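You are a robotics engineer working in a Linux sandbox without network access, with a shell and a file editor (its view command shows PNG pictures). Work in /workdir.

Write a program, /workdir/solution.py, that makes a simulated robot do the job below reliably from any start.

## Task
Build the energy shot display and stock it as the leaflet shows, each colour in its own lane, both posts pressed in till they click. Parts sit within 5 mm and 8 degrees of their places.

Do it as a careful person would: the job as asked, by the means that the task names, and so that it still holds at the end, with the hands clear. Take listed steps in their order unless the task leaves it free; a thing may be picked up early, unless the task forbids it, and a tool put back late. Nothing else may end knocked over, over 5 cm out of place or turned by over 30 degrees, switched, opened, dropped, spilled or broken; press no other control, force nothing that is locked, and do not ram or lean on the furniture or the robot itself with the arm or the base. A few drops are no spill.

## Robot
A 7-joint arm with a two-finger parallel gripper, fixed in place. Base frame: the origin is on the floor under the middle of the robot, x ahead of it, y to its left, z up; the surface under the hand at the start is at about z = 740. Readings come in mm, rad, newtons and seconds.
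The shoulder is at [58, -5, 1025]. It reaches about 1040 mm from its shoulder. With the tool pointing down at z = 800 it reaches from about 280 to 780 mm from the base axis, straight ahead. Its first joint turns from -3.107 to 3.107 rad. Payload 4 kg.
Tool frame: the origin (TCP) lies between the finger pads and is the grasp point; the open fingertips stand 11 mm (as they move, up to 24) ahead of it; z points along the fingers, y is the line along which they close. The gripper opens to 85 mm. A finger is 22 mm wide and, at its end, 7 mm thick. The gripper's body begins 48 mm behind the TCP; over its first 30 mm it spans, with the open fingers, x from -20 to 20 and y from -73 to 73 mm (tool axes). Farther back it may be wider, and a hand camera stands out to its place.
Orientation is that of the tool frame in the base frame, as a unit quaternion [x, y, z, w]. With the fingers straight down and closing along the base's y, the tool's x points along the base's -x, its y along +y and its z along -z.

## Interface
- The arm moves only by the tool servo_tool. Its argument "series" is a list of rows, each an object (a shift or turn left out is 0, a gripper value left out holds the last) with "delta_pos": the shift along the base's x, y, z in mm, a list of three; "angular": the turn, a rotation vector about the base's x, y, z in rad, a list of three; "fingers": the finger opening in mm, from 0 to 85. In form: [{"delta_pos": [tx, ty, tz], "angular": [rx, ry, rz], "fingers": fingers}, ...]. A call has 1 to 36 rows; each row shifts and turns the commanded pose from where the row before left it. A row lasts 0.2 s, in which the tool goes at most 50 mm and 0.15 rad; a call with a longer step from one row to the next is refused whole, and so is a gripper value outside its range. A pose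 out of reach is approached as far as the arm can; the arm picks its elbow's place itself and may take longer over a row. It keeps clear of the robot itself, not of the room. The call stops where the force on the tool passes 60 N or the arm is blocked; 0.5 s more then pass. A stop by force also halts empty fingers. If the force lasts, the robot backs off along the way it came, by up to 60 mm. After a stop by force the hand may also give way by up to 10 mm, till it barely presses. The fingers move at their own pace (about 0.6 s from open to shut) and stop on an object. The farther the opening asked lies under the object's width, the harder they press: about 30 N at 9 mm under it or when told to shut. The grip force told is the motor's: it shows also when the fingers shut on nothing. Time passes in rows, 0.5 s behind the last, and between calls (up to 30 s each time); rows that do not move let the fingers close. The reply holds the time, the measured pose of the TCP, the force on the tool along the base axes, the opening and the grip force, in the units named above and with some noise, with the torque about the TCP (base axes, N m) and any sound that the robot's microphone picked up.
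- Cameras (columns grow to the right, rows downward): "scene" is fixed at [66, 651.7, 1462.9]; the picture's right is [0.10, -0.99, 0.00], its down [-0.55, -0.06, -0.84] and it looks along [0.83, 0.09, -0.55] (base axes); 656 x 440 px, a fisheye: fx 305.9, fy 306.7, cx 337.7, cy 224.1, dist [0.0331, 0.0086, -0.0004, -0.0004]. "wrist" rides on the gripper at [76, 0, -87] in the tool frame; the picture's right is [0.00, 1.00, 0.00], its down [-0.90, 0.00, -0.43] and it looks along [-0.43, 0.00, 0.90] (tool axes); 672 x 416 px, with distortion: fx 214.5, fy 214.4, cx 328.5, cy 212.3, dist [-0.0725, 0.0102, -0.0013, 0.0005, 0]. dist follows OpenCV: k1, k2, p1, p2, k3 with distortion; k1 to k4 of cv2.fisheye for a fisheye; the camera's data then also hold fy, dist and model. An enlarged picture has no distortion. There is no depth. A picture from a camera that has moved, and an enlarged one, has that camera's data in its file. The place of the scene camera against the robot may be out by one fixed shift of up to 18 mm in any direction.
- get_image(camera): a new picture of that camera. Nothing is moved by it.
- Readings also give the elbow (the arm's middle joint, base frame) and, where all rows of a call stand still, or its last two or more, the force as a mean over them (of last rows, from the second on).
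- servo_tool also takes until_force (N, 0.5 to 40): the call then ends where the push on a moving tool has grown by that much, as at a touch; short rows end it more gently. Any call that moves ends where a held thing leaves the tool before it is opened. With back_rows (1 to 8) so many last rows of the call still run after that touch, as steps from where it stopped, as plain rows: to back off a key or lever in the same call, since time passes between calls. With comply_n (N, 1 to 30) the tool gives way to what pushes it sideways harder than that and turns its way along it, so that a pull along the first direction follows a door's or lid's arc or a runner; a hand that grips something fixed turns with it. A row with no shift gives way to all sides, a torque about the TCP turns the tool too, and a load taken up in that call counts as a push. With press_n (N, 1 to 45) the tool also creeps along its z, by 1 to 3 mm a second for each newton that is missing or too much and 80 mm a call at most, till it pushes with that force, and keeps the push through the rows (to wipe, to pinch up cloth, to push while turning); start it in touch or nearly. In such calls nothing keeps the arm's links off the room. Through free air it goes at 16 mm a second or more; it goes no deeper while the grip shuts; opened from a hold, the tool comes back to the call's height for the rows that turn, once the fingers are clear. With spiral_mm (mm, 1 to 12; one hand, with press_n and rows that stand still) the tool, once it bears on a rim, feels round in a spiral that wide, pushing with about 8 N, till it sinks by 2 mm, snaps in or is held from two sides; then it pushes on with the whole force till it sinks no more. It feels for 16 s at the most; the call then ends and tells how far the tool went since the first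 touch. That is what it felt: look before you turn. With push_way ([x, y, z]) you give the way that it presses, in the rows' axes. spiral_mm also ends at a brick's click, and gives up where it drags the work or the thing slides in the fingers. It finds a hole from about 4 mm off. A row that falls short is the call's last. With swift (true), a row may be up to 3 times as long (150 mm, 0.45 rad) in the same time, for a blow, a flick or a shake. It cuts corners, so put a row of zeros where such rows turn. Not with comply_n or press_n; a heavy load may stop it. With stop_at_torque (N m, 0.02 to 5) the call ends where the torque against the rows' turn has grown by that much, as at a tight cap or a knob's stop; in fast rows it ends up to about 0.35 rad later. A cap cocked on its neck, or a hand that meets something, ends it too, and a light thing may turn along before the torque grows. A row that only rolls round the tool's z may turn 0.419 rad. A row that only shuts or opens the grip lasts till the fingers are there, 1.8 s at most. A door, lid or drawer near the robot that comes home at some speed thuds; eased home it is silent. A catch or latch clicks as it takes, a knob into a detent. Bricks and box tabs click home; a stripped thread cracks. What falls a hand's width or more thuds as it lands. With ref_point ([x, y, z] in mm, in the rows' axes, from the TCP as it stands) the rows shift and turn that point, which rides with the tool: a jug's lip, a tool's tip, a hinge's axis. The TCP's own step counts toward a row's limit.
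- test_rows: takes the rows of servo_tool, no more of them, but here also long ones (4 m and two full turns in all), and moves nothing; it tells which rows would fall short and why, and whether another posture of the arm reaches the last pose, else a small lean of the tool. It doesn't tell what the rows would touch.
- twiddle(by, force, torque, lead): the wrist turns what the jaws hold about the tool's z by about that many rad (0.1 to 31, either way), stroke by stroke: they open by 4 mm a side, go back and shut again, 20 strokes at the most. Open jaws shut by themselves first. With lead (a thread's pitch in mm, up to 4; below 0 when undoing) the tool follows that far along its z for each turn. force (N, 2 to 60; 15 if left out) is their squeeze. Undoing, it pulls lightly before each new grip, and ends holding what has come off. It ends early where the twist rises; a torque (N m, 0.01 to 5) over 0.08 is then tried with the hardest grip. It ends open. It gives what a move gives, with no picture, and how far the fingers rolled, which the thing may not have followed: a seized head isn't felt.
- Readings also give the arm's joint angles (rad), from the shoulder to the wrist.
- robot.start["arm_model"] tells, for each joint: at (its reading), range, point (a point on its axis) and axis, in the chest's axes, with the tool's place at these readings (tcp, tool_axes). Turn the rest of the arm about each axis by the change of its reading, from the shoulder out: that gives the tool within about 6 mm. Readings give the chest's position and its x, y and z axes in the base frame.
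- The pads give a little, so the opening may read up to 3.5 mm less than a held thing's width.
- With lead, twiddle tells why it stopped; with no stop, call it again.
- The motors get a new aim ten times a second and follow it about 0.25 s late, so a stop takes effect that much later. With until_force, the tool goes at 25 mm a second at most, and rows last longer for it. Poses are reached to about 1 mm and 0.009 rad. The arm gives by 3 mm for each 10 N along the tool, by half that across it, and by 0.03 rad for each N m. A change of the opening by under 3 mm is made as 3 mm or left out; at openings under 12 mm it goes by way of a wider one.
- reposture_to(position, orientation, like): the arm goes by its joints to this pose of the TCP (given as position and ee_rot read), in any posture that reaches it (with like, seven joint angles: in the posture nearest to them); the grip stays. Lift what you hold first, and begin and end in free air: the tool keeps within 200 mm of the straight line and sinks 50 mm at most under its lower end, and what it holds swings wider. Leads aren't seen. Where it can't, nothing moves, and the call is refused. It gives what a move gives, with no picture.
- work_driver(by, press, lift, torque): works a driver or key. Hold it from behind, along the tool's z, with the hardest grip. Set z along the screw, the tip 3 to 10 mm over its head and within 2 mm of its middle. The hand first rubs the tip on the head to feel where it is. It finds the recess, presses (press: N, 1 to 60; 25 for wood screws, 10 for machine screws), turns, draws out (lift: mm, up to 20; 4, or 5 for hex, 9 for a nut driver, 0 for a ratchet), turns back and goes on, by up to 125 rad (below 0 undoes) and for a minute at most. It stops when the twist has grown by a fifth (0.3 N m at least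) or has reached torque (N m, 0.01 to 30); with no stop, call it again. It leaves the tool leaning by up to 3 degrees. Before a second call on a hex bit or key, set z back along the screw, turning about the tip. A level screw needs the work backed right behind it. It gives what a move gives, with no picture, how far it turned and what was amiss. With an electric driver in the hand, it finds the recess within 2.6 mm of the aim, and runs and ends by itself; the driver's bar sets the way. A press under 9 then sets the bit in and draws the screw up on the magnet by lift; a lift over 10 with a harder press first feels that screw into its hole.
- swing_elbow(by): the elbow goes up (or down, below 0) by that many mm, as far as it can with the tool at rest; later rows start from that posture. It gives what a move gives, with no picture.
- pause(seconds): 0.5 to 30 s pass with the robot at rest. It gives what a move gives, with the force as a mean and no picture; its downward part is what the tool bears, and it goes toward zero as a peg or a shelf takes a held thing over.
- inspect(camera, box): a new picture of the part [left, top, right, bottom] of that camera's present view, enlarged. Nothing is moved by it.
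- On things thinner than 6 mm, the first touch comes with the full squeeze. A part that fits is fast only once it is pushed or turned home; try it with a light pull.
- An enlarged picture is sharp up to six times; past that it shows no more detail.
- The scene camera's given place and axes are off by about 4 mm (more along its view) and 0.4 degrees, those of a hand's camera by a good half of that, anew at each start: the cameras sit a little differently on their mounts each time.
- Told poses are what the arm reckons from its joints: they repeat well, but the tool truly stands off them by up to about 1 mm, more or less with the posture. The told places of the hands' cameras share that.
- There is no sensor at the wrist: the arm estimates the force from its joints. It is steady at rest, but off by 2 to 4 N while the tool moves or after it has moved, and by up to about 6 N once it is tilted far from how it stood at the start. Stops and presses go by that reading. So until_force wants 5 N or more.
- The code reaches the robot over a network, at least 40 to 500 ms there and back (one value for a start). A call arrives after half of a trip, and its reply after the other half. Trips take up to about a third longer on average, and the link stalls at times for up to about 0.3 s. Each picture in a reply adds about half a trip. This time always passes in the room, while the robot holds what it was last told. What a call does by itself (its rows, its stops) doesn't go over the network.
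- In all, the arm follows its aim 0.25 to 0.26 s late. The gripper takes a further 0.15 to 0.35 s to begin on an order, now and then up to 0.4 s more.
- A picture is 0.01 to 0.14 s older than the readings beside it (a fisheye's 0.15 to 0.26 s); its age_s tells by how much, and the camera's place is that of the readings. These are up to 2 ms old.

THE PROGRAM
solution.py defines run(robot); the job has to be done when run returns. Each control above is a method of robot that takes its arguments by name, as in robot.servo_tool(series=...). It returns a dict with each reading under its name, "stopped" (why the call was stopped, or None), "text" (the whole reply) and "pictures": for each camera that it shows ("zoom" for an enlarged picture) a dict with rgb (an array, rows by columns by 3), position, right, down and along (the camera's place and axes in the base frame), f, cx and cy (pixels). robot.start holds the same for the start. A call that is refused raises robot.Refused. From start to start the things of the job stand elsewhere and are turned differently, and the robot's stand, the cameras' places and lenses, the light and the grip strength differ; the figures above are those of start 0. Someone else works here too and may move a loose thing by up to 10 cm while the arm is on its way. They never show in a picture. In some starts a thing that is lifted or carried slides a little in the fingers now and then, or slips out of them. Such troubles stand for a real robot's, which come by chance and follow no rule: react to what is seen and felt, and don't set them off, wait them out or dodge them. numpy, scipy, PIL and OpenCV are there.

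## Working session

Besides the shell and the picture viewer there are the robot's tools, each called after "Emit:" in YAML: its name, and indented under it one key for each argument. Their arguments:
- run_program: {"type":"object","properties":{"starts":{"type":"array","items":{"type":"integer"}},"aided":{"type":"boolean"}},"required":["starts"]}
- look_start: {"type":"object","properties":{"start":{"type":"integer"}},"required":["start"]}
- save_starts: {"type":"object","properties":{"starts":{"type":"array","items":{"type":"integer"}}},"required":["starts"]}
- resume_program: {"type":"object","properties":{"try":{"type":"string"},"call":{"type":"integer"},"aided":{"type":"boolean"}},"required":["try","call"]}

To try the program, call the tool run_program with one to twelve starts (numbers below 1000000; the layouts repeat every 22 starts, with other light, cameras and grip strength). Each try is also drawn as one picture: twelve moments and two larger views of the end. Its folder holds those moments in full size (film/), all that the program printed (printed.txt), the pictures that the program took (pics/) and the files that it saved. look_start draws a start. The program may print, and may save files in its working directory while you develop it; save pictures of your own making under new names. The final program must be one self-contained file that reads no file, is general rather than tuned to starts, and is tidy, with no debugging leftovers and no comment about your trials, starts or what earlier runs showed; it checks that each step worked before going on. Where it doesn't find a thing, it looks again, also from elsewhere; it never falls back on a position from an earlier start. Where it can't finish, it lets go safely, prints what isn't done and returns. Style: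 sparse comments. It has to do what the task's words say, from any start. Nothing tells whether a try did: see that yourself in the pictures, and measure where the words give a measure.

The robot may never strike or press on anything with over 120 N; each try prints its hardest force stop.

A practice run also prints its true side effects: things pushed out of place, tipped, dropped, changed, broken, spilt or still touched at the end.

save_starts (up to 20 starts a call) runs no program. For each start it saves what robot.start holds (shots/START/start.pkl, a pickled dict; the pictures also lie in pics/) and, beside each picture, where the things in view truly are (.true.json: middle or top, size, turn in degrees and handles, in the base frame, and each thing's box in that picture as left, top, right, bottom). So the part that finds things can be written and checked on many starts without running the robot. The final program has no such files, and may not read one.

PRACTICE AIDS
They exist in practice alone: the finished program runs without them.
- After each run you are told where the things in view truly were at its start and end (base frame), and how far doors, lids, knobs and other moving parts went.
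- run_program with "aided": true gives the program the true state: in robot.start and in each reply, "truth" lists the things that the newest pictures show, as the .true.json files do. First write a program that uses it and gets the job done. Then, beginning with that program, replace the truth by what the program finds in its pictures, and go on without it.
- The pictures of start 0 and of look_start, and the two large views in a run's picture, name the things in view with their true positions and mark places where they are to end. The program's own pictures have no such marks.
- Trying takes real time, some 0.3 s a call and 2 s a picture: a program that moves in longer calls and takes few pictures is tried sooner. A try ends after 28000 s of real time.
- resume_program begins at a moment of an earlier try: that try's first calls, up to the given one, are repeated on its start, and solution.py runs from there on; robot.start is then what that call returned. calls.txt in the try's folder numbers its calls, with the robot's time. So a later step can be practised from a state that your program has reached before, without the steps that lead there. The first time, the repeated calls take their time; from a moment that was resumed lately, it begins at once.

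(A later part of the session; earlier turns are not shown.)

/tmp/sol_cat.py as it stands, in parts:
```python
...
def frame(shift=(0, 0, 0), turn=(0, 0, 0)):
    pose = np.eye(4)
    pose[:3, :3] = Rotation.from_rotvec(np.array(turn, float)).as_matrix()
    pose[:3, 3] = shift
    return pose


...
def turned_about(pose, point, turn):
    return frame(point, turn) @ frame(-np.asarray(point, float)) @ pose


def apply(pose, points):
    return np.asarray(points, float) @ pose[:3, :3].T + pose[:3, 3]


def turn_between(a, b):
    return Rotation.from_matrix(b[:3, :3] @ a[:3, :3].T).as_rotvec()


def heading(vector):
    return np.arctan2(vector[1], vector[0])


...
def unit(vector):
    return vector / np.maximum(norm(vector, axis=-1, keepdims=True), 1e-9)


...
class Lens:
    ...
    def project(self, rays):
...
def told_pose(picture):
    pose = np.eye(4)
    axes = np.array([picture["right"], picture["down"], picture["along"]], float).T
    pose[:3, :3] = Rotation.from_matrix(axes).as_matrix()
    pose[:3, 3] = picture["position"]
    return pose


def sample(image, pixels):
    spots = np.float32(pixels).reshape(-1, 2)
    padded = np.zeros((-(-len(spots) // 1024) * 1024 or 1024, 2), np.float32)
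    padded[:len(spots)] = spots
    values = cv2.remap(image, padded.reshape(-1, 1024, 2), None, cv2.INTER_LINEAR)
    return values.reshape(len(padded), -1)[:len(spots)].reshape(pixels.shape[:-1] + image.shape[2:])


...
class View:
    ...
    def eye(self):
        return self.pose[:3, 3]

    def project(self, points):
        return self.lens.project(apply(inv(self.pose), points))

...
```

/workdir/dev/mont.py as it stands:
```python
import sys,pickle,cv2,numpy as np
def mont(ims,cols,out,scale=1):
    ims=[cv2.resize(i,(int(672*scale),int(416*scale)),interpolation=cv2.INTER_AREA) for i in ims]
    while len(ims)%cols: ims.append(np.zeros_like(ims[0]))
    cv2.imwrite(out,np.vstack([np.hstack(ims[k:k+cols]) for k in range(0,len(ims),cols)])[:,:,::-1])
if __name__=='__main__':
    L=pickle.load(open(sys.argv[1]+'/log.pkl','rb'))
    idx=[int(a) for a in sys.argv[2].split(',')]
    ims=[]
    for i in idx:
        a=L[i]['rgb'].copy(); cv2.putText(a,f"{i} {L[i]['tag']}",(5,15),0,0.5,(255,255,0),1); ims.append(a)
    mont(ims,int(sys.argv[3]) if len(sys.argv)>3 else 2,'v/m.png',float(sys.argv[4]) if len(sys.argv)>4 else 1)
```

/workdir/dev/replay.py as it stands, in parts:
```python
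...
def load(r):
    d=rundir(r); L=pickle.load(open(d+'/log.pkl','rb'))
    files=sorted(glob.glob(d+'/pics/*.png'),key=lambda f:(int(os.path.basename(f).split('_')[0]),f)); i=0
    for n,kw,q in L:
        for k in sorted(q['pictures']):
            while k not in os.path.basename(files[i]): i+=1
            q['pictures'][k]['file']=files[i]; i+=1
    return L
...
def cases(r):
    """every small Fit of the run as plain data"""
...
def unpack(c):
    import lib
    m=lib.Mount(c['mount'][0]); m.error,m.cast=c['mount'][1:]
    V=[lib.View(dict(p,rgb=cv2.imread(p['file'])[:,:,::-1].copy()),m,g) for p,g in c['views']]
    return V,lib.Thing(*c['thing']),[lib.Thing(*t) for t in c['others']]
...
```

View /workdir/v/m.png

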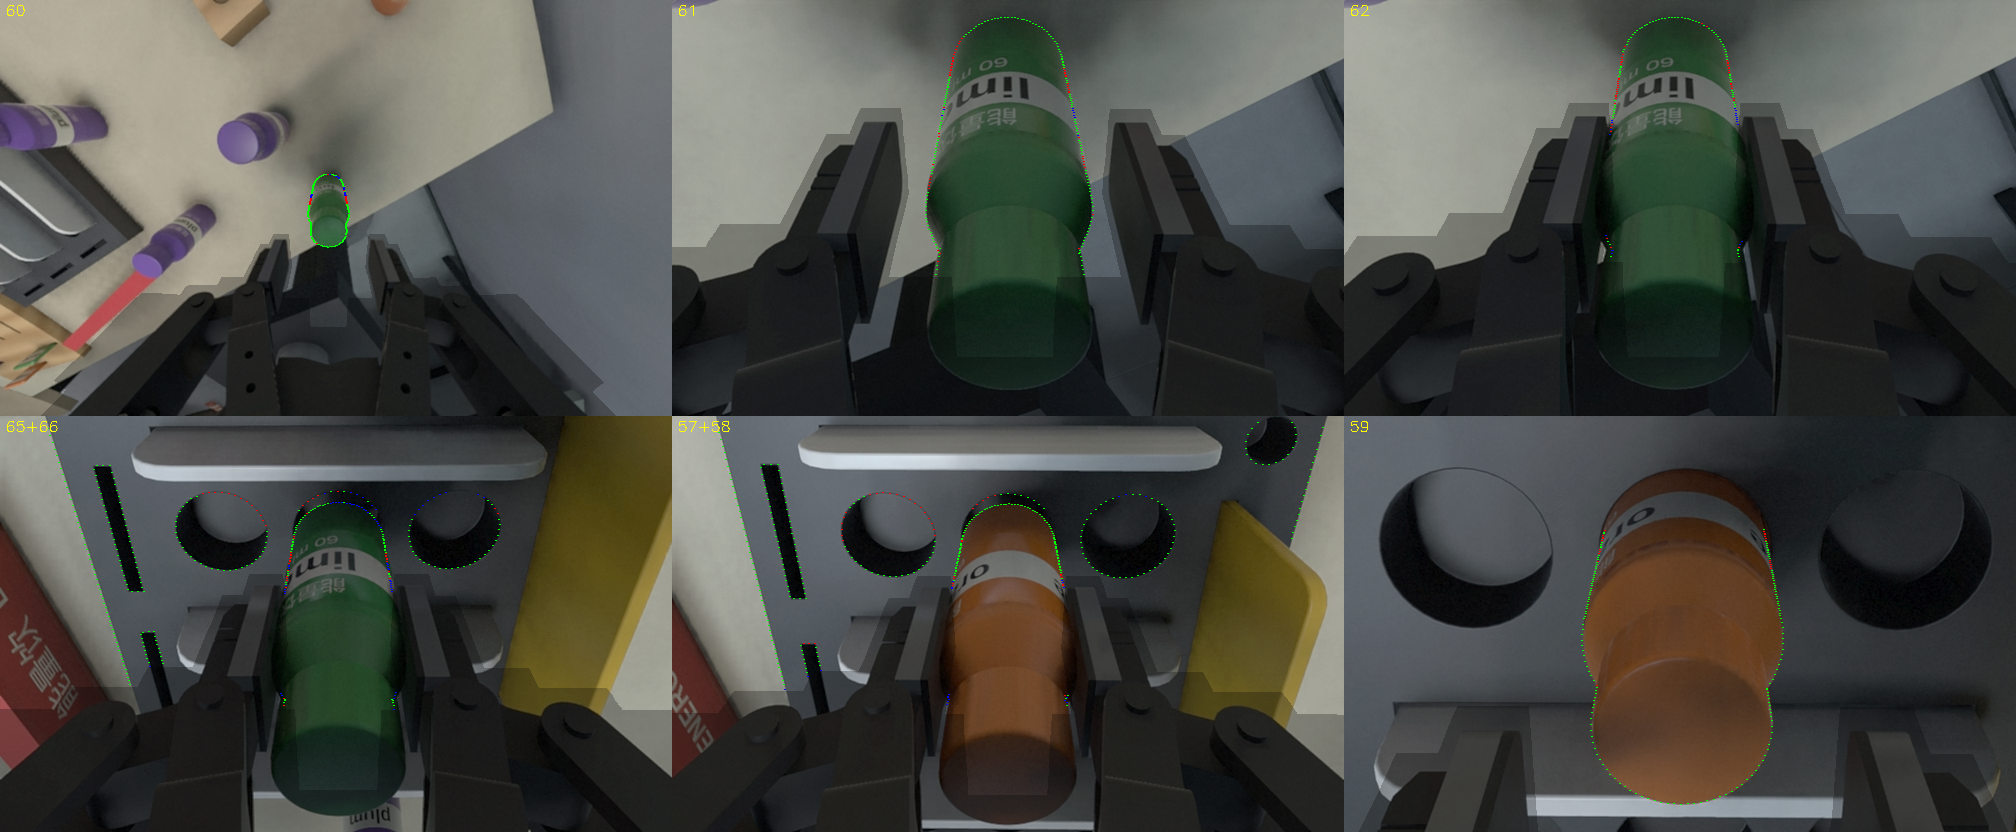

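```bash
cd /workdir/dev && cat > t_servo.py <<'EOF'
from lib import *
import replay
L=replay.load(sys.argv[1]); a,b=int(sys.argv[2]),int(sys.argv[3])
P=lambda r: frame(r['position'],Rotation.from_quat(r['ee_rot']).as_rotvec())
aim=P(L[0][2]); q0=np.array(L[0][2]['joint angles']); m=inv(aim)@told_pose(L[0][2]['pictures']['wrist'])
for i,(n,kw,r) in enumerate(L):
    if n=='servo_tool':
        d=np.zeros(3)
        for row in kw['series']:
            aim=frame(row.get('delta_pos',(0,0,0)))@turned_about(aim,aim[:3,3],row.get('angular',(0,0,0))); d+=row.get('delta_pos',(0,0,0))
        p=P(r); q=np.array(r['joint angles'])
        if a<=i<b: print(i,len(kw['series']),'U' if len(kw)>1 else ' ',d.round(1),'err',(p[:3,3]-aim[:3,3]).round(1),(1000*turn_between(aim,p)).round(0),'dq',np.int32(np.round(1000*(q-q0))),'STOP' if r['stopped'] else '')
        q0=q
        if r['stopped']:
            if 'line' in r['stopped']: aim[:3,3]+=unit(d)*((p[:3,3]-aim[:3,3])@unit(d))
            else: aim=p
    elif n!='start' and a<=i<b:
        p=told_pose(list(r['pictures'].values())[0])@inv(m); print('        pic',(p[:3,3]-aim[:3,3]).round(1))
EOF
python3 t_servo.py 011:0 23 80
```

```text
23 30   [  40.2  521.2 -203. ] err [-0.3 -0.1 -1.8] [-1. -0. -6.] dq [ 447  770 -701 -678  298 -103 2310] 
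        pic [-0.4 -0.1 -1.4]
25 5   [ -0.5  -0.5 -13. ] err [ 0.  -0.2 -1.3] [-1. -0. -5.] dq [ -5  10   5  25   2 -30  -7] 
26 11 U [  0.   0. -42.] err [ 0.  -0.  -1.6] [-1. -0. -5.] dq [-16  46  -9  56  37 -80 -27] 
        pic [-0.1  0.  -1.4]
28 3   [0. 0. 0.] err [ 0.   0.1 -1.4] [-1. -0. -5.] dq [-1  0  0  0  0  0  0] 
        pic [-0.  -0.  -1.3]
30 5   [ 0.  0. 30.] err [-0.4  0.6 -1.4] [ 2. -0. -5.] dq [ 10 -33  -3 -35 -20  56  14] 
31 15   [  19.  -303.9   80.2] err [ 0.1 -0.  -1.7] [-4. -1. -2.] dq [-735 -335 -180  626  -78 -119  344] 
        pic [-0.  -0.1 -1.5]
33 8   [ -0.1   0.2 -79.1] err [-0.2 -0.1 -2.1] [-1. -1. -0.] dq [  33   95   70   91   98 -146  -70] 
        pic [-0.1  0.2 -1.7]
35 3   [-0.1 -0.2 -2.5] err [ 0.4 -0.2 -1.8] [-3. -2. -1.] dq [-5  2  0  5 -2 -9 -1] 
36 3   [-0.5  0.4 -1.9] err [-0.2  0.3 -2.1] [-4. -2. -4.] dq [ 2  2  2  6  2 -7 -6] 
37 16 U [  0.   0. -28.] err [ 0.6 -0.3  1. ] [ 2. -2. -4.] dq [  7  31  28  22  24 -56 -10] 
        pic [ 0.6 -0.2  1. ]
39 3   [0. 0. 0.] err [ 0.5 -0.4  0.9] [ 3. -4. -4.] dq [-2  0  0  2  0 -3  0] 
40 8   [ 0.   0.  50.9] err [ 0.2 -0.2 -1.9] [ 3. -4. -4.] dq [-12 -66 -39 -44 -61  94  37] 
        pic [ 0.1 -0.2 -1.5]
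42 19   [-143.6  213.9  -21.5] err [-0.  -0.  -1.7] [ 1.  2. -1.] dq [  756   -96   477   -22  -304   -87 -1927] 
        pic [ 0.3 -0.1 -1.4]
44 5   [ -0.5   0.1 -13. ] err [ 0.   0.2 -1.6] [ 1.  2. -3.] dq [  5  18   8  12   6 -32  -7] 
45 10 U [  0.   0. -38.] err [ 0.5 -0.  -2.3] [ 1.  2. -3.] dq [ 12  54  28  28  19 -82 -12] 
        pic [ 0.7 -0.1 -2.3]
47 3   [0. 0. 0.] err [ 0.5  0.1 -2. ] [ 1.  2. -3.] dq [0 0 0 0 0 0 0] 
        pic [ 0.7 -0.1 -2.1]
49 5   [ 0.  0. 30.] err [ 0.4  0.2 -2.1] [ 1.  2. -3.] dq [ -5 -46 -12 -19 -23  61  15] 
50 10   [  65.5 -120.    79.4] err [-0.5 -0.5 -1.8] [-1.  6. -5.] dq [-304 -146  -70   10  -44  152  344] 
        pic [ 0.1 -0.1 -1.8]
52 9   [ -0.    0.1 -81.1] err [ 0.1  0.3 -2.3] [ 1. -1. -5.] dq [  21  108   37   96   72 -199  -59] 
        pic [ 0.4  0.5 -1.9]
54 3   [-0.5 -1.  -3.9] err [ 0.3  0.  -2.3] [-3.  1.  3.] dq [-7 12 -4 -9 -4  9 17] 
55 3   [ 0.1  0.5 -1.6] err [ 0.1 -0.2 -1.4] [-4.  1.  1.] dq [ 4  2  4  2  0 -4 -7] 
56 16 U [  0.   0. -28.] err [0.2 0.5 4.2] [ -3. -11.   3.] dq [ 15  26  26  26  18 -64 -19] STOP
        pic [0.7 0.8 0.1]
58 3   [0. 0. 0.] err [0.3 0.6 0. ] [ -3. -11.   3.] dq [ 0  0 -2  0  0  0  0] 
59 8   [ 0.   0.  52.6] err [0.5 0.8 0.6] [ -3. -11.   1.] dq [-14 -80 -28 -42 -45 117  37] 
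        pic [0.7 0.6 0.4]
61 11   [-58.9 169.2   0.4] err [ 0.1  0.9 -0.2] [ -4. -13.   6.] dq [ 372  125   51 -288  -18  134 -318] 
        pic [ 0.4  1.1 -0.1]
63 5   [ -0.3   0.5 -13. ] err [0.4 0.7 0.1] [ -4. -13.   3.] dq [  2  16   7  11   4 -26  -3] 
64 10 U [  0.   0. -38.] err [ 0.5  0.3 -0.6] [ -4. -13.   3.] dq [ -4  54  -3  31  34 -77 -27] 
        pic [ 1.   0.4 -0.2]
66 3   [0. 0. 0.] err [ 0.6  0.4 -0.3] [ -4. -13.   3.] dq [ 0 -2  0  0  0  0  0] 
        pic [ 1.1  0.5 -0. ]
68 5   [ 0.  0. 30.] err [-0.1  1.3 -0.2] [ -4. -13.   3.] dq [  0 -40  -7 -22 -17  61  14] 
69 13   [  58.3 -250.1   79.8] err [ 0.4  1.  -0.4] [ -6. -13.  -1.] dq [-556 -310  -89  356  -51  -31  484] 
        pic [ 1.   1.  -0.4]
71 9   [  0.1   0.4 -81.1] err [0.1 0.9 0.3] [ -4. -16.   1.] dq [  43  113   66   90   61 -204  -54] 
        pic [0.3 1.2 0.5]
73 4   [ 0.  -1.1 -6. ] err [ 0.6  1.1 -0.1] [ -4. -12.   0.] dq [-14  25  -7 -17 -12  15  24] 
74 3   [-0.2  0.1 -1.4] err [ 0.7  0.9 -0.1] [-1. -8. -1.] dq [ 0  1  2  0  2 -1  0] 
75 16 U [  0.   0. -28.] err [0.8 1.1 8.3] [ -3. -14.  -3.] dq [ 18  30  24  19  16 -55 -17] STOP
        pic [ 1.1  1.  -0. ]
77 3   [0. 0. 0.] err [0.9 1.1 0. ] [ -3. -14.  -3.] dq [ 0  0  0 -2  0  0  0] 
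78 8   [ 0.   0.  50.3] err [0.7 0.6 0.2] [ -3. -14.   5.] dq [-23 -84 -35 -38 -47 119  45] 
        pic [0.5 0.7 0.6]
```

```bash
cd /workdir/dev && cat > t_prof.py <<'EOF'
from lib import *
import replay
ims=[]
for kind in ('bottle','post'):
  k=0
  for r in ('011:0','011:11'):
    for c in replay.cases(r):
        if c['thing'][0]==kind and c['a'][1]==(3,1.5,0.8) and not c['held']:
            k+=1
            if kind=='bottle' and k not in (1,2,3,10,11,12): continue
            V,th,O=replay.unpack(c); v=V[0]; P=c['pose']; eye=apply(inv(P),v.eye); R=17 if kind=='bottle' else 8
            a=heading(eye); d=np.arccos(R/norm(eye[:2]))
            zs=np.arange(100,-5,-0.15) if kind=='bottle' else np.arange(158,-6,-164/700); rs=np.arange(R-7,R+3,0.1); cols=[]
            for sg in (-1,1):
                g=np.stack(np.broadcast_arrays(rs*np.cos(a+sg*d),rs*np.sin(a+sg*d),zs[:,None]),-1)
                im=np.uint8(255*(sample(v.rgb,v.project(apply(P,g)))/255)**0.7)[:700]; im[::7,70]=(255,0,255); cols.append(im[:,::sg])
            ims.append(np.hstack(cols))
cv2.imwrite('/workdir/v/m.png',np.hstack(ims)[:,:,::-1])
EOF
python3 t_prof.py
```

```text
(no output)
```

View /workdir/v/m.png

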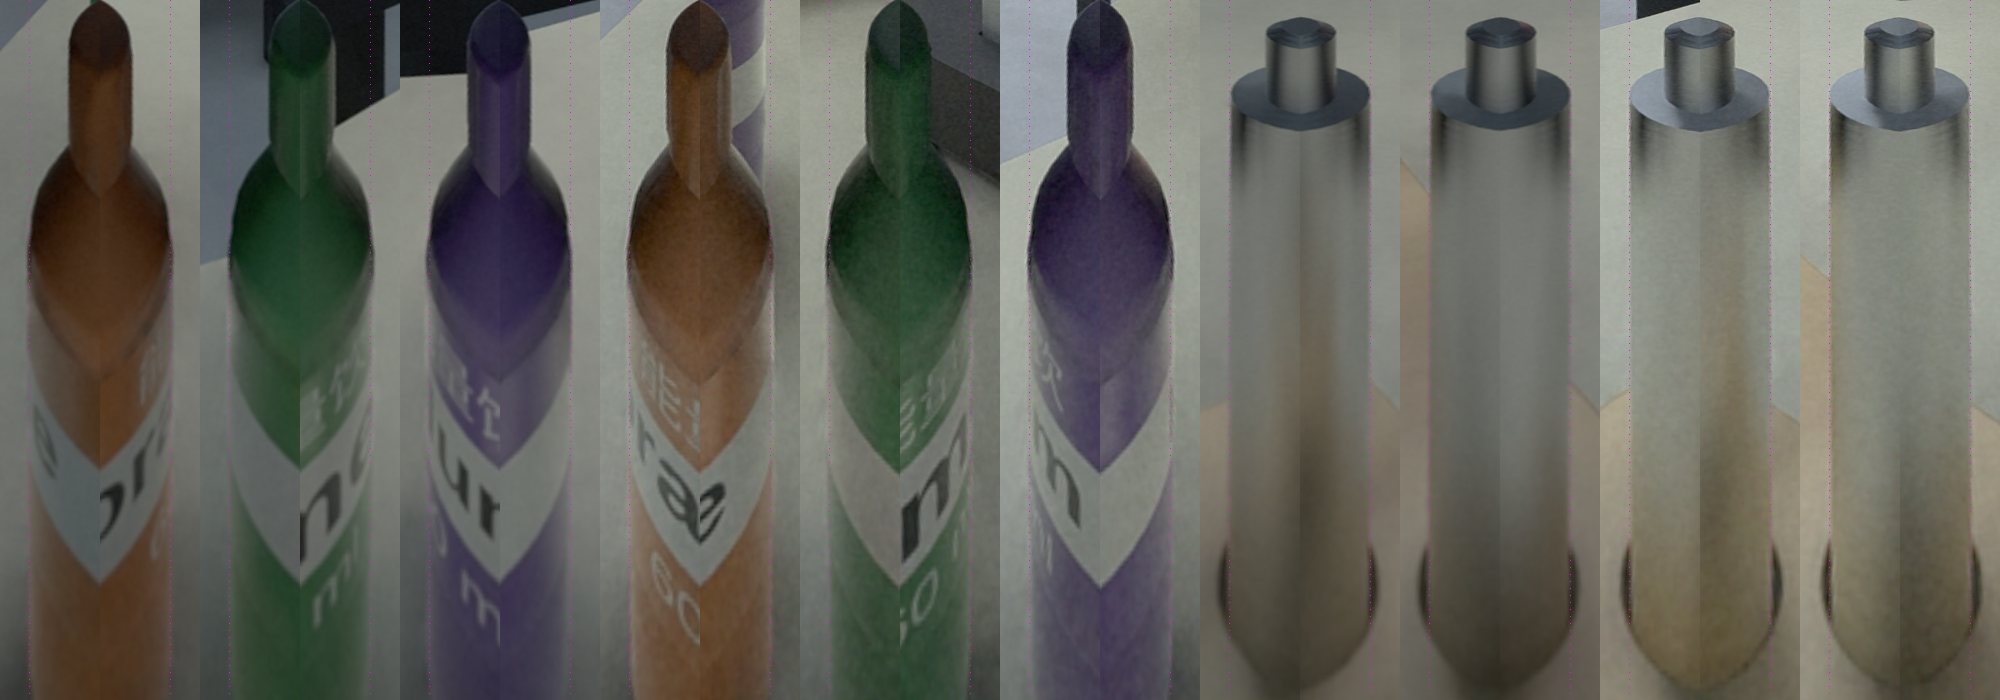

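```bash
cd /workdir && ls dev dev/src runs && wc -l dev/src/* && cat dev/build.sh && cat dev/src/a_geometry.py
```

```text
dev:
build.sh
cal.pkl
cam0.py
lib.py
mont.py
mount.pkl
old_b_vision.txt
replay.py
src
t_cal.py
t_col.py
t_col2.py
t_det.py
t_dims.py
t_foot.py
t_leaf.py
t_pad.py
t_pad2.py
t_pad3.py
t_plan.py
t_prep.py
t_prof.py
t_servo.py
t_stock.py
things.pkl
x_log.py
x_survey.py
xlib.py

dev/src:
a_geometry.py
b_vision.py
c_arm.py
d_bench.py
e_plan.py
f_job.py

runs:
002_start1
003_start0
004_start0
005_start11
006_start0
007_start1
008_start3
008_start6
009_start22
009_start23
009_start24
009_start25
009_start26
009_start27
009_start28
009_start29
009_start30
009_start31
010_start32
010_start33
010_start34
010_start35
010_start36
010_start37
010_start38
010_start39
010_start40
010_start41
011_start0
011_start11
  306 dev/src/a_geometry.py
  312 dev/src/b_vision.py
  173 dev/src/c_arm.py
  119 dev/src/d_bench.py
   74 dev/src/e_plan.py
  117 dev/src/f_job.py
 1101 total
#!/bin/sh
cd /workdir/dev
if [ "$1" = final ]; then cat src/*.py > ../solution.py; else cat src/*.py x_log.py $1 > ../solution.py; fi
python3 -m py_compile ../solution.py && wc -l ../solution.py
"""Builds and stocks the energy shot display in the leaflet's order.

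Every part is found with the wrist camera by fitting its known outline to picture edges.
Lengths are in mm, angles in rad, poses are 4x4 matrices. A part's own frame has its
origin in the middle of its underside, x along its length and z up.
"""
from collections import namedtuple
from functools import lru_cache
from itertools import islice, permutations, product

import cv2
import numpy as np
from numpy.linalg import inv, norm
from scipy import ndimage
from scipy.spatial.transform import Rotation

UP = np.array([0.0, 0.0, 1.0])


# ---------------------------------------------------------------- geometry

def frame(shift=(0, 0, 0), turn=(0, 0, 0)):
    pose = np.eye(4)
    pose[:3, :3] = Rotation.from_rotvec(np.array(turn, float)).as_matrix()
    pose[:3, 3] = shift
    return pose


def flat(x, y, z=0.0, yaw=0.0):
    return frame((x, y, z), (0, 0, yaw))


def raised(pose, height):
    return flat(0, 0, height) @ pose


def turned_about(pose, point, turn):
    return frame(point, turn) @ frame(-np.asarray(point, float)) @ pose


def apply(pose, points):
    return np.asarray(points, float) @ pose[:3, :3].T + pose[:3, 3]


def turn_between(a, b):
    return Rotation.from_matrix(b[:3, :3] @ a[:3, :3].T).as_rotvec()


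def heading(vector):
    return np.arctan2(vector[1], vector[0])


def wrap(angle):
    return (angle + np.pi) % (2 * np.pi) - np.pi


def unit(vector):
    return vector / np.maximum(norm(vector, axis=-1, keepdims=True), 1e-9)


def ring(radius, z=0.0, count=48):
    angles = np.arange(count) * 2 * np.pi / count
    return np.c_[radius * np.cos(angles), radius * np.sin(angles), np.full(count, float(z))]


def lattice(middle, half, step, z):
    """Rows (y) by columns (x) of points on a level square."""
    ticks = np.arange(-half, half + step / 2, step)
    x, y = np.meshgrid(middle[0] + ticks, middle[1] + ticks)
    return np.dstack([x, y, np.full(x.shape, float(z))])


class Box:
    def __init__(self, low, high):
        self.low, self.high = np.minimum(low, high) * 1.0, np.maximum(low, high) * 1.0

    def corners(self):
        return np.array(list(product(*zip(self.low, self.high))))

    def skin(self, step):
        axes = [np.linspace(a, b, int(np.ceil((b - a) / step)) + 1) for a, b in zip(self.low, self.high)]
        points = np.array(list(product(*axes)))
        return points[self.distance(points) > -1e-6]

    def distance(self, points):
        out = np.maximum(self.low - points, points - self.high)
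        return norm(np.maximum(out, 0), axis=-1) + np.minimum(out.max(axis=-1), 0)

    def hides(self, eye, points, grow):
        way = points - eye + 1e-9
        a, b = (self.low - grow - eye) / way, (self.high + grow - eye) / way
        enter, leave = np.minimum(a, b).max(axis=1), np.maximum(a, b).min(axis=1)
        return np.maximum(enter, 0) < np.minimum(leave, 1)


class Rod:
    def __init__(self, radius, bottom, top):
        self.radius, self.bottom, self.top = radius, bottom, top

    def skin(self, step):
        levels = np.linspace(self.bottom, self.top, int(np.ceil((self.top - self.bottom) / step)) + 1)
        return np.vstack([ring(self.radius, z, 10) for z in levels])

    def distance(self, points):
        side = norm(points[:, :2], axis=1) - self.radius
        end = np.maximum(self.bottom - points[:, 2], points[:, 2] - self.top)
        return np.hypot(np.maximum(side, 0), np.maximum(end, 0)) + np.minimum(np.maximum(side, end), 0)

    def hides(self, eye, points, grow):
        way = points - eye + 1e-9
        a, b = (self.bottom - grow - eye[2]) / way[:, 2], (self.top + grow - eye[2]) / way[:, 2]
        enter, leave = np.maximum(np.minimum(a, b), 0), np.minimum(np.maximum(a, b), 1)
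        nearest = np.clip(-(way[:, :2] @ eye[:2]) / (way[:, :2] ** 2).sum(axis=1), enter, leave)
        return (enter < leave) & (norm(eye[:2] + way[:, :2] * nearest[:, None], axis=1) < self.radius + grow)


def along_polygon(corners, step):
    """Evenly spread points on a closed polygon, and its direction at each."""
    sides = np.roll(corners, -1, axis=0) - corners
    lengths = norm(sides, axis=1)
    ends = np.cumsum(lengths)
    marks = np.arange(step / 2, ends[-1], step)
    index = np.searchsorted(ends, marks)
    ways = unit(sides[index])
    return corners[index] + ways * (marks - ends[index] + lengths[index])[:, None], ways


class Shape:
    """Convex pieces give the silhouette, solids the bulk, marks the rims of dark openings."""

    def __init__(self, pieces, solids, marks=(), step=1.5):
        self.pieces, self.solids, self.step = pieces, solids, step
        self.marks = [along_polygon(mark, step) for mark in marks]
        self.corners = np.vstack(pieces)
        self.size = np.ptp(self.corners, axis=0)
        self.skin = np.vstack([solid.skin(12) for solid in solids])

    def distance(self, points):
        return np.min([solid.distance(points) for solid in self.solids], axis=0)

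    def hides(self, eye, points, grow):
        return np.any([solid.hides(eye, points, grow) for solid in self.solids], axis=0)

    def edges(self, eye):
        """Visible edge points, their directions, and whether each belongs to a mark."""
        points, ways = [], []
        for piece in self.pieces:
            along = unit(np.clip(eye, piece.min(axis=0), piece.max(axis=0)) - eye + 1e-6)
            right = unit(np.cross(along, (0.31, 0.95, 0.01)))
            rays = (piece - eye) @ np.array([right, np.cross(along, right), along]).T
            hull = cv2.convexHull(np.float32(1000 * rays[:, :2] / rays[:, 2:]), returnPoints=False)
            spots, directions = along_polygon(piece[hull.ravel()], self.step)
            clear = ~self.hides(eye, eye + 4 * (spots - eye), -0.3)
            points.append(spots[clear])
            ways.append(directions[clear])
        outer = sum(map(len, points))
        points, ways = points + [m[0] for m in self.marks], ways + [-m[1] for m in self.marks]
        points, ways = np.vstack(points), np.vstack(ways)
        return points, ways, np.arange(len(points)) >= outer


def block(length, width, height, marks=(), step=3.0):
    box = Box((-length / 2, -width / 2, 0), (length / 2, width / 2, height))
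    return Shape([box.corners()], [box], marks, step)


def rounded(length, faces, bottom, top, radius):
    half = [(length / 2, bottom)] + [(length / 2 - radius * (1 - np.cos(a)), top - radius * (1 - np.sin(a)))
                                     for a in np.linspace(0, np.pi / 2, 9)]
    return np.array([(side * x, y, z) for x, z in half for side in (-1, 1) for y in faces])


def plate(length, height, radius):
    solids = [Box((-length / 2, -2.5, 0), (length / 2, 2.5, height - radius)),
              Box((radius - length / 2, -2.5, 0), (length / 2 - radius, 2.5, height))]
    return Shape([rounded(length, (-2.5, 2.5), 0, height, radius)], solids, step=1.0)


def open_pads():
    """The pads of the wide open fingers, in the tool's frame."""
    fingers = [box for side in (-1, 1) for box in (Box((-10, side * 48.4, 7), (10, side * 59, -40)),
                                                   Box((-13, side * 40.5, -22), (13, side * 59, -40)))]
    return Shape([rounded(22, (side * 42.6, side * 49.4), -27, 10.9, 5) for side in (-1, 1)], fingers, step=0.5)


def lathed(profiles, solids):
    return Shape([np.vstack([ring(r, z) for r, z in profile]) for profile in profiles], solids, step=1.0)


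def oblong(x, y, length, width, z):
    return np.array([(x + a * length / 2, y + b * width / 2, z) for a, b in ((-1, -1), (1, -1), (1, 1), (-1, 1))])


# ---------------------------------------------------------------- the kit

FOOT_TOP = 28.0
FLAVOURS = ("orange", "green", "purple")
LANES = (-80.0, 0.0, 80.0)
WELL_ROWS = (-4.0, 42.0, -50.0)
DIVIDER_SLOTS = (-120.0, -40.0, 40.0, 120.0)
PANEL_ROW, DIVIDER_ROW, TAG_ROW, POST_ROW = 77.5, -4.0, -90.0, 88.0
POST_HOLES = (-118.0, 118.0)

SLOT_RIMS = ([oblong(0, PANEL_ROW, 191.4, 6.4, FOOT_TOP)]
             + [oblong(x, DIVIDER_ROW, 6.4, 131.4, FOOT_TOP) for x in DIVIDER_SLOTS]
             + [oblong(x, TAG_ROW, 57.4, 6.4, FOOT_TOP) for x in LANES]
             + [ring(8.7, FOOT_TOP) + (x, POST_ROW, 0) for x in POST_HOLES])
WELL_RIMS = [ring(17.9, FOOT_TOP) + (x, y, 0) for x in LANES for y in WELL_ROWS]

# The leaflet's view from above: its rim, its three lanes of bottles and its red bar.
LEAFLET_REST = frame((0, 0, 5), (-0.555, 0, 0))
PLAN_RIM = oblong(136.5, 44.5, 89, 67, -1)[:, [0, 2, 1]]
PLAN_LANES = np.array([[(x + dx, -1, z) for dx in (-3, 0, 3) for z in range(24, 61, 2)] for x in (110, 136, 162)])
PLAN_BAR = flat(*apply(LEAFLET_REST, (137, -1, 77.5)) - 8 * UP)

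SHAPES = {
    "foot": block(272, 210, FOOT_TOP, marks=SLOT_RIMS + WELL_RIMS, step=2.5),
    "rack": block(248, 303.5, 20),
    "stand": block(128, 44, 25),
    "header": block(268, 22, 50, step=1.5),
    "panel": plate(190, 82, 8),
    "divider": plate(130, 56, 16),
    "tag": plate(56, 50, 4),
    "bottle": lathed([[(15.5, 0), (17, 2), (17, 66), (12, 78)], [(13, 79), (13, 94)]],
                     [Rod(17, 2, 66), Rod(14.5, 0, 72), Rod(13, 72, 94)]),
    "post": lathed([[(7, 0), (8, 1), (8, 136)], [(4.5, 136), (4.5, 150), (3, 152)]],
                   [Rod(8, 1, 136), Rod(4.5, 0, 150)]),
    "pads": open_pads(),
    "leaflet": block(424, 2, 302, marks=[PLAN_RIM]),
    "bar": block(90, 2, 8, step=1.5),
}

ROUND = ("bottle", "post")

RACK_PARTS = ([("panel", "yellow", flat(0, 125.2, 5))]
              + [("divider", "white", flat(x, 10.2, 5, np.pi / 2)) for x in (75, 25, -25, -75)]
              + [("tag", "green", flat(88, -99.8, 5)), ("tag", "orange", flat(0, -134.8, 5)),
                 ("tag", "purple", flat(-88, -99.8, 5))])
STAND_PARTS = [("post", "grey", flat(x, 0, 5)) for x in (-40, 40)]


class Thing:
    """A part or holder; it rides with the thing or hand that it is in."""

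    def __init__(self, kind, colour, local, holder=None):
        self.kind, self.colour, self.shape = kind, colour, SHAPES[kind]
        self.local, self.holder = local, holder

    def __str__(self):
        return f"{self.colour} {self.kind}"

    @property
    def pose(self):
        return self.local if self.holder is None else self.holder.pose @ self.local

    @pose.setter
    def pose(self, pose):
        self.local = pose if self.holder is None else inv(self.holder.pose) @ pose

    @property
    def middle(self):
        return apply(self.pose, UP * self.shape.size[2] / 2)

    @property
    def corners(self):
        return apply(self.pose, self.shape.corners)

    def hand_to(self, holder):
        pose = self.pose
        self.holder = holder
        self.pose = pose

    def distance(self, points):
        return self.shape.distance(apply(inv(self.pose), points))

    def hides(self, eye, points, grow):
        back = inv(self.pose)
        return self.shape.hides(apply(back, eye), apply(back, points), grow)


# ---------------------------------------------------------------- the hand

def fingertip(gap):
    """How far the fingertips stand ahead of the TCP."""
    return np.interp(gap, (0, 16, 26, 40, 56, 66, 85), (24.2, 24, 23.5, 22, 19.3, 17, 11))


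def hand_boxes(gap):
    tip, half = fingertip(gap), gap / 2
    boxes = [Box((-19, -26, -46), (19, 26, -60)), Box((-19, -42, -60), (19, 42, -92)),
             Box((-14, -68, -60), (14, 68, -90)), Box((-36, -36, -92), (36, 36, -330)),
             Box((-52, -17, -80), (-30, 17, -120)), Box((63, -14, -78), (95, 14, -113)),
             Box((35, -45, -130), (75, 45, -160))]
    for side in (-1, 1):
        boxes += [Box((-11, side * half, tip), (11, side * (half + 7), tip - 38)),
                  Box((-8, side * half, tip - 6), (8, side * (half + 13.5), tip - 42)),
                  Box((-15, side * (half + 2), tip - 41), (15, side * (half + 19), tip - 56)),
                  Box((-14, side * (half + 2), tip - 45), (14, side * (half + 32), tip - 58)),
                  Box((-19, side * 8, tip - 55), (19, side * min(half + 43, 73), -62))]
    return boxes


@lru_cache(maxsize=None)
def hand_skin(*gaps):
    boxes = [box for gap in gaps for box in hand_boxes(gap)]
    return np.unique(np.vstack([box.skin(7 if box.high[2] > -46 else 18) for box in boxes]), axis=0)
```

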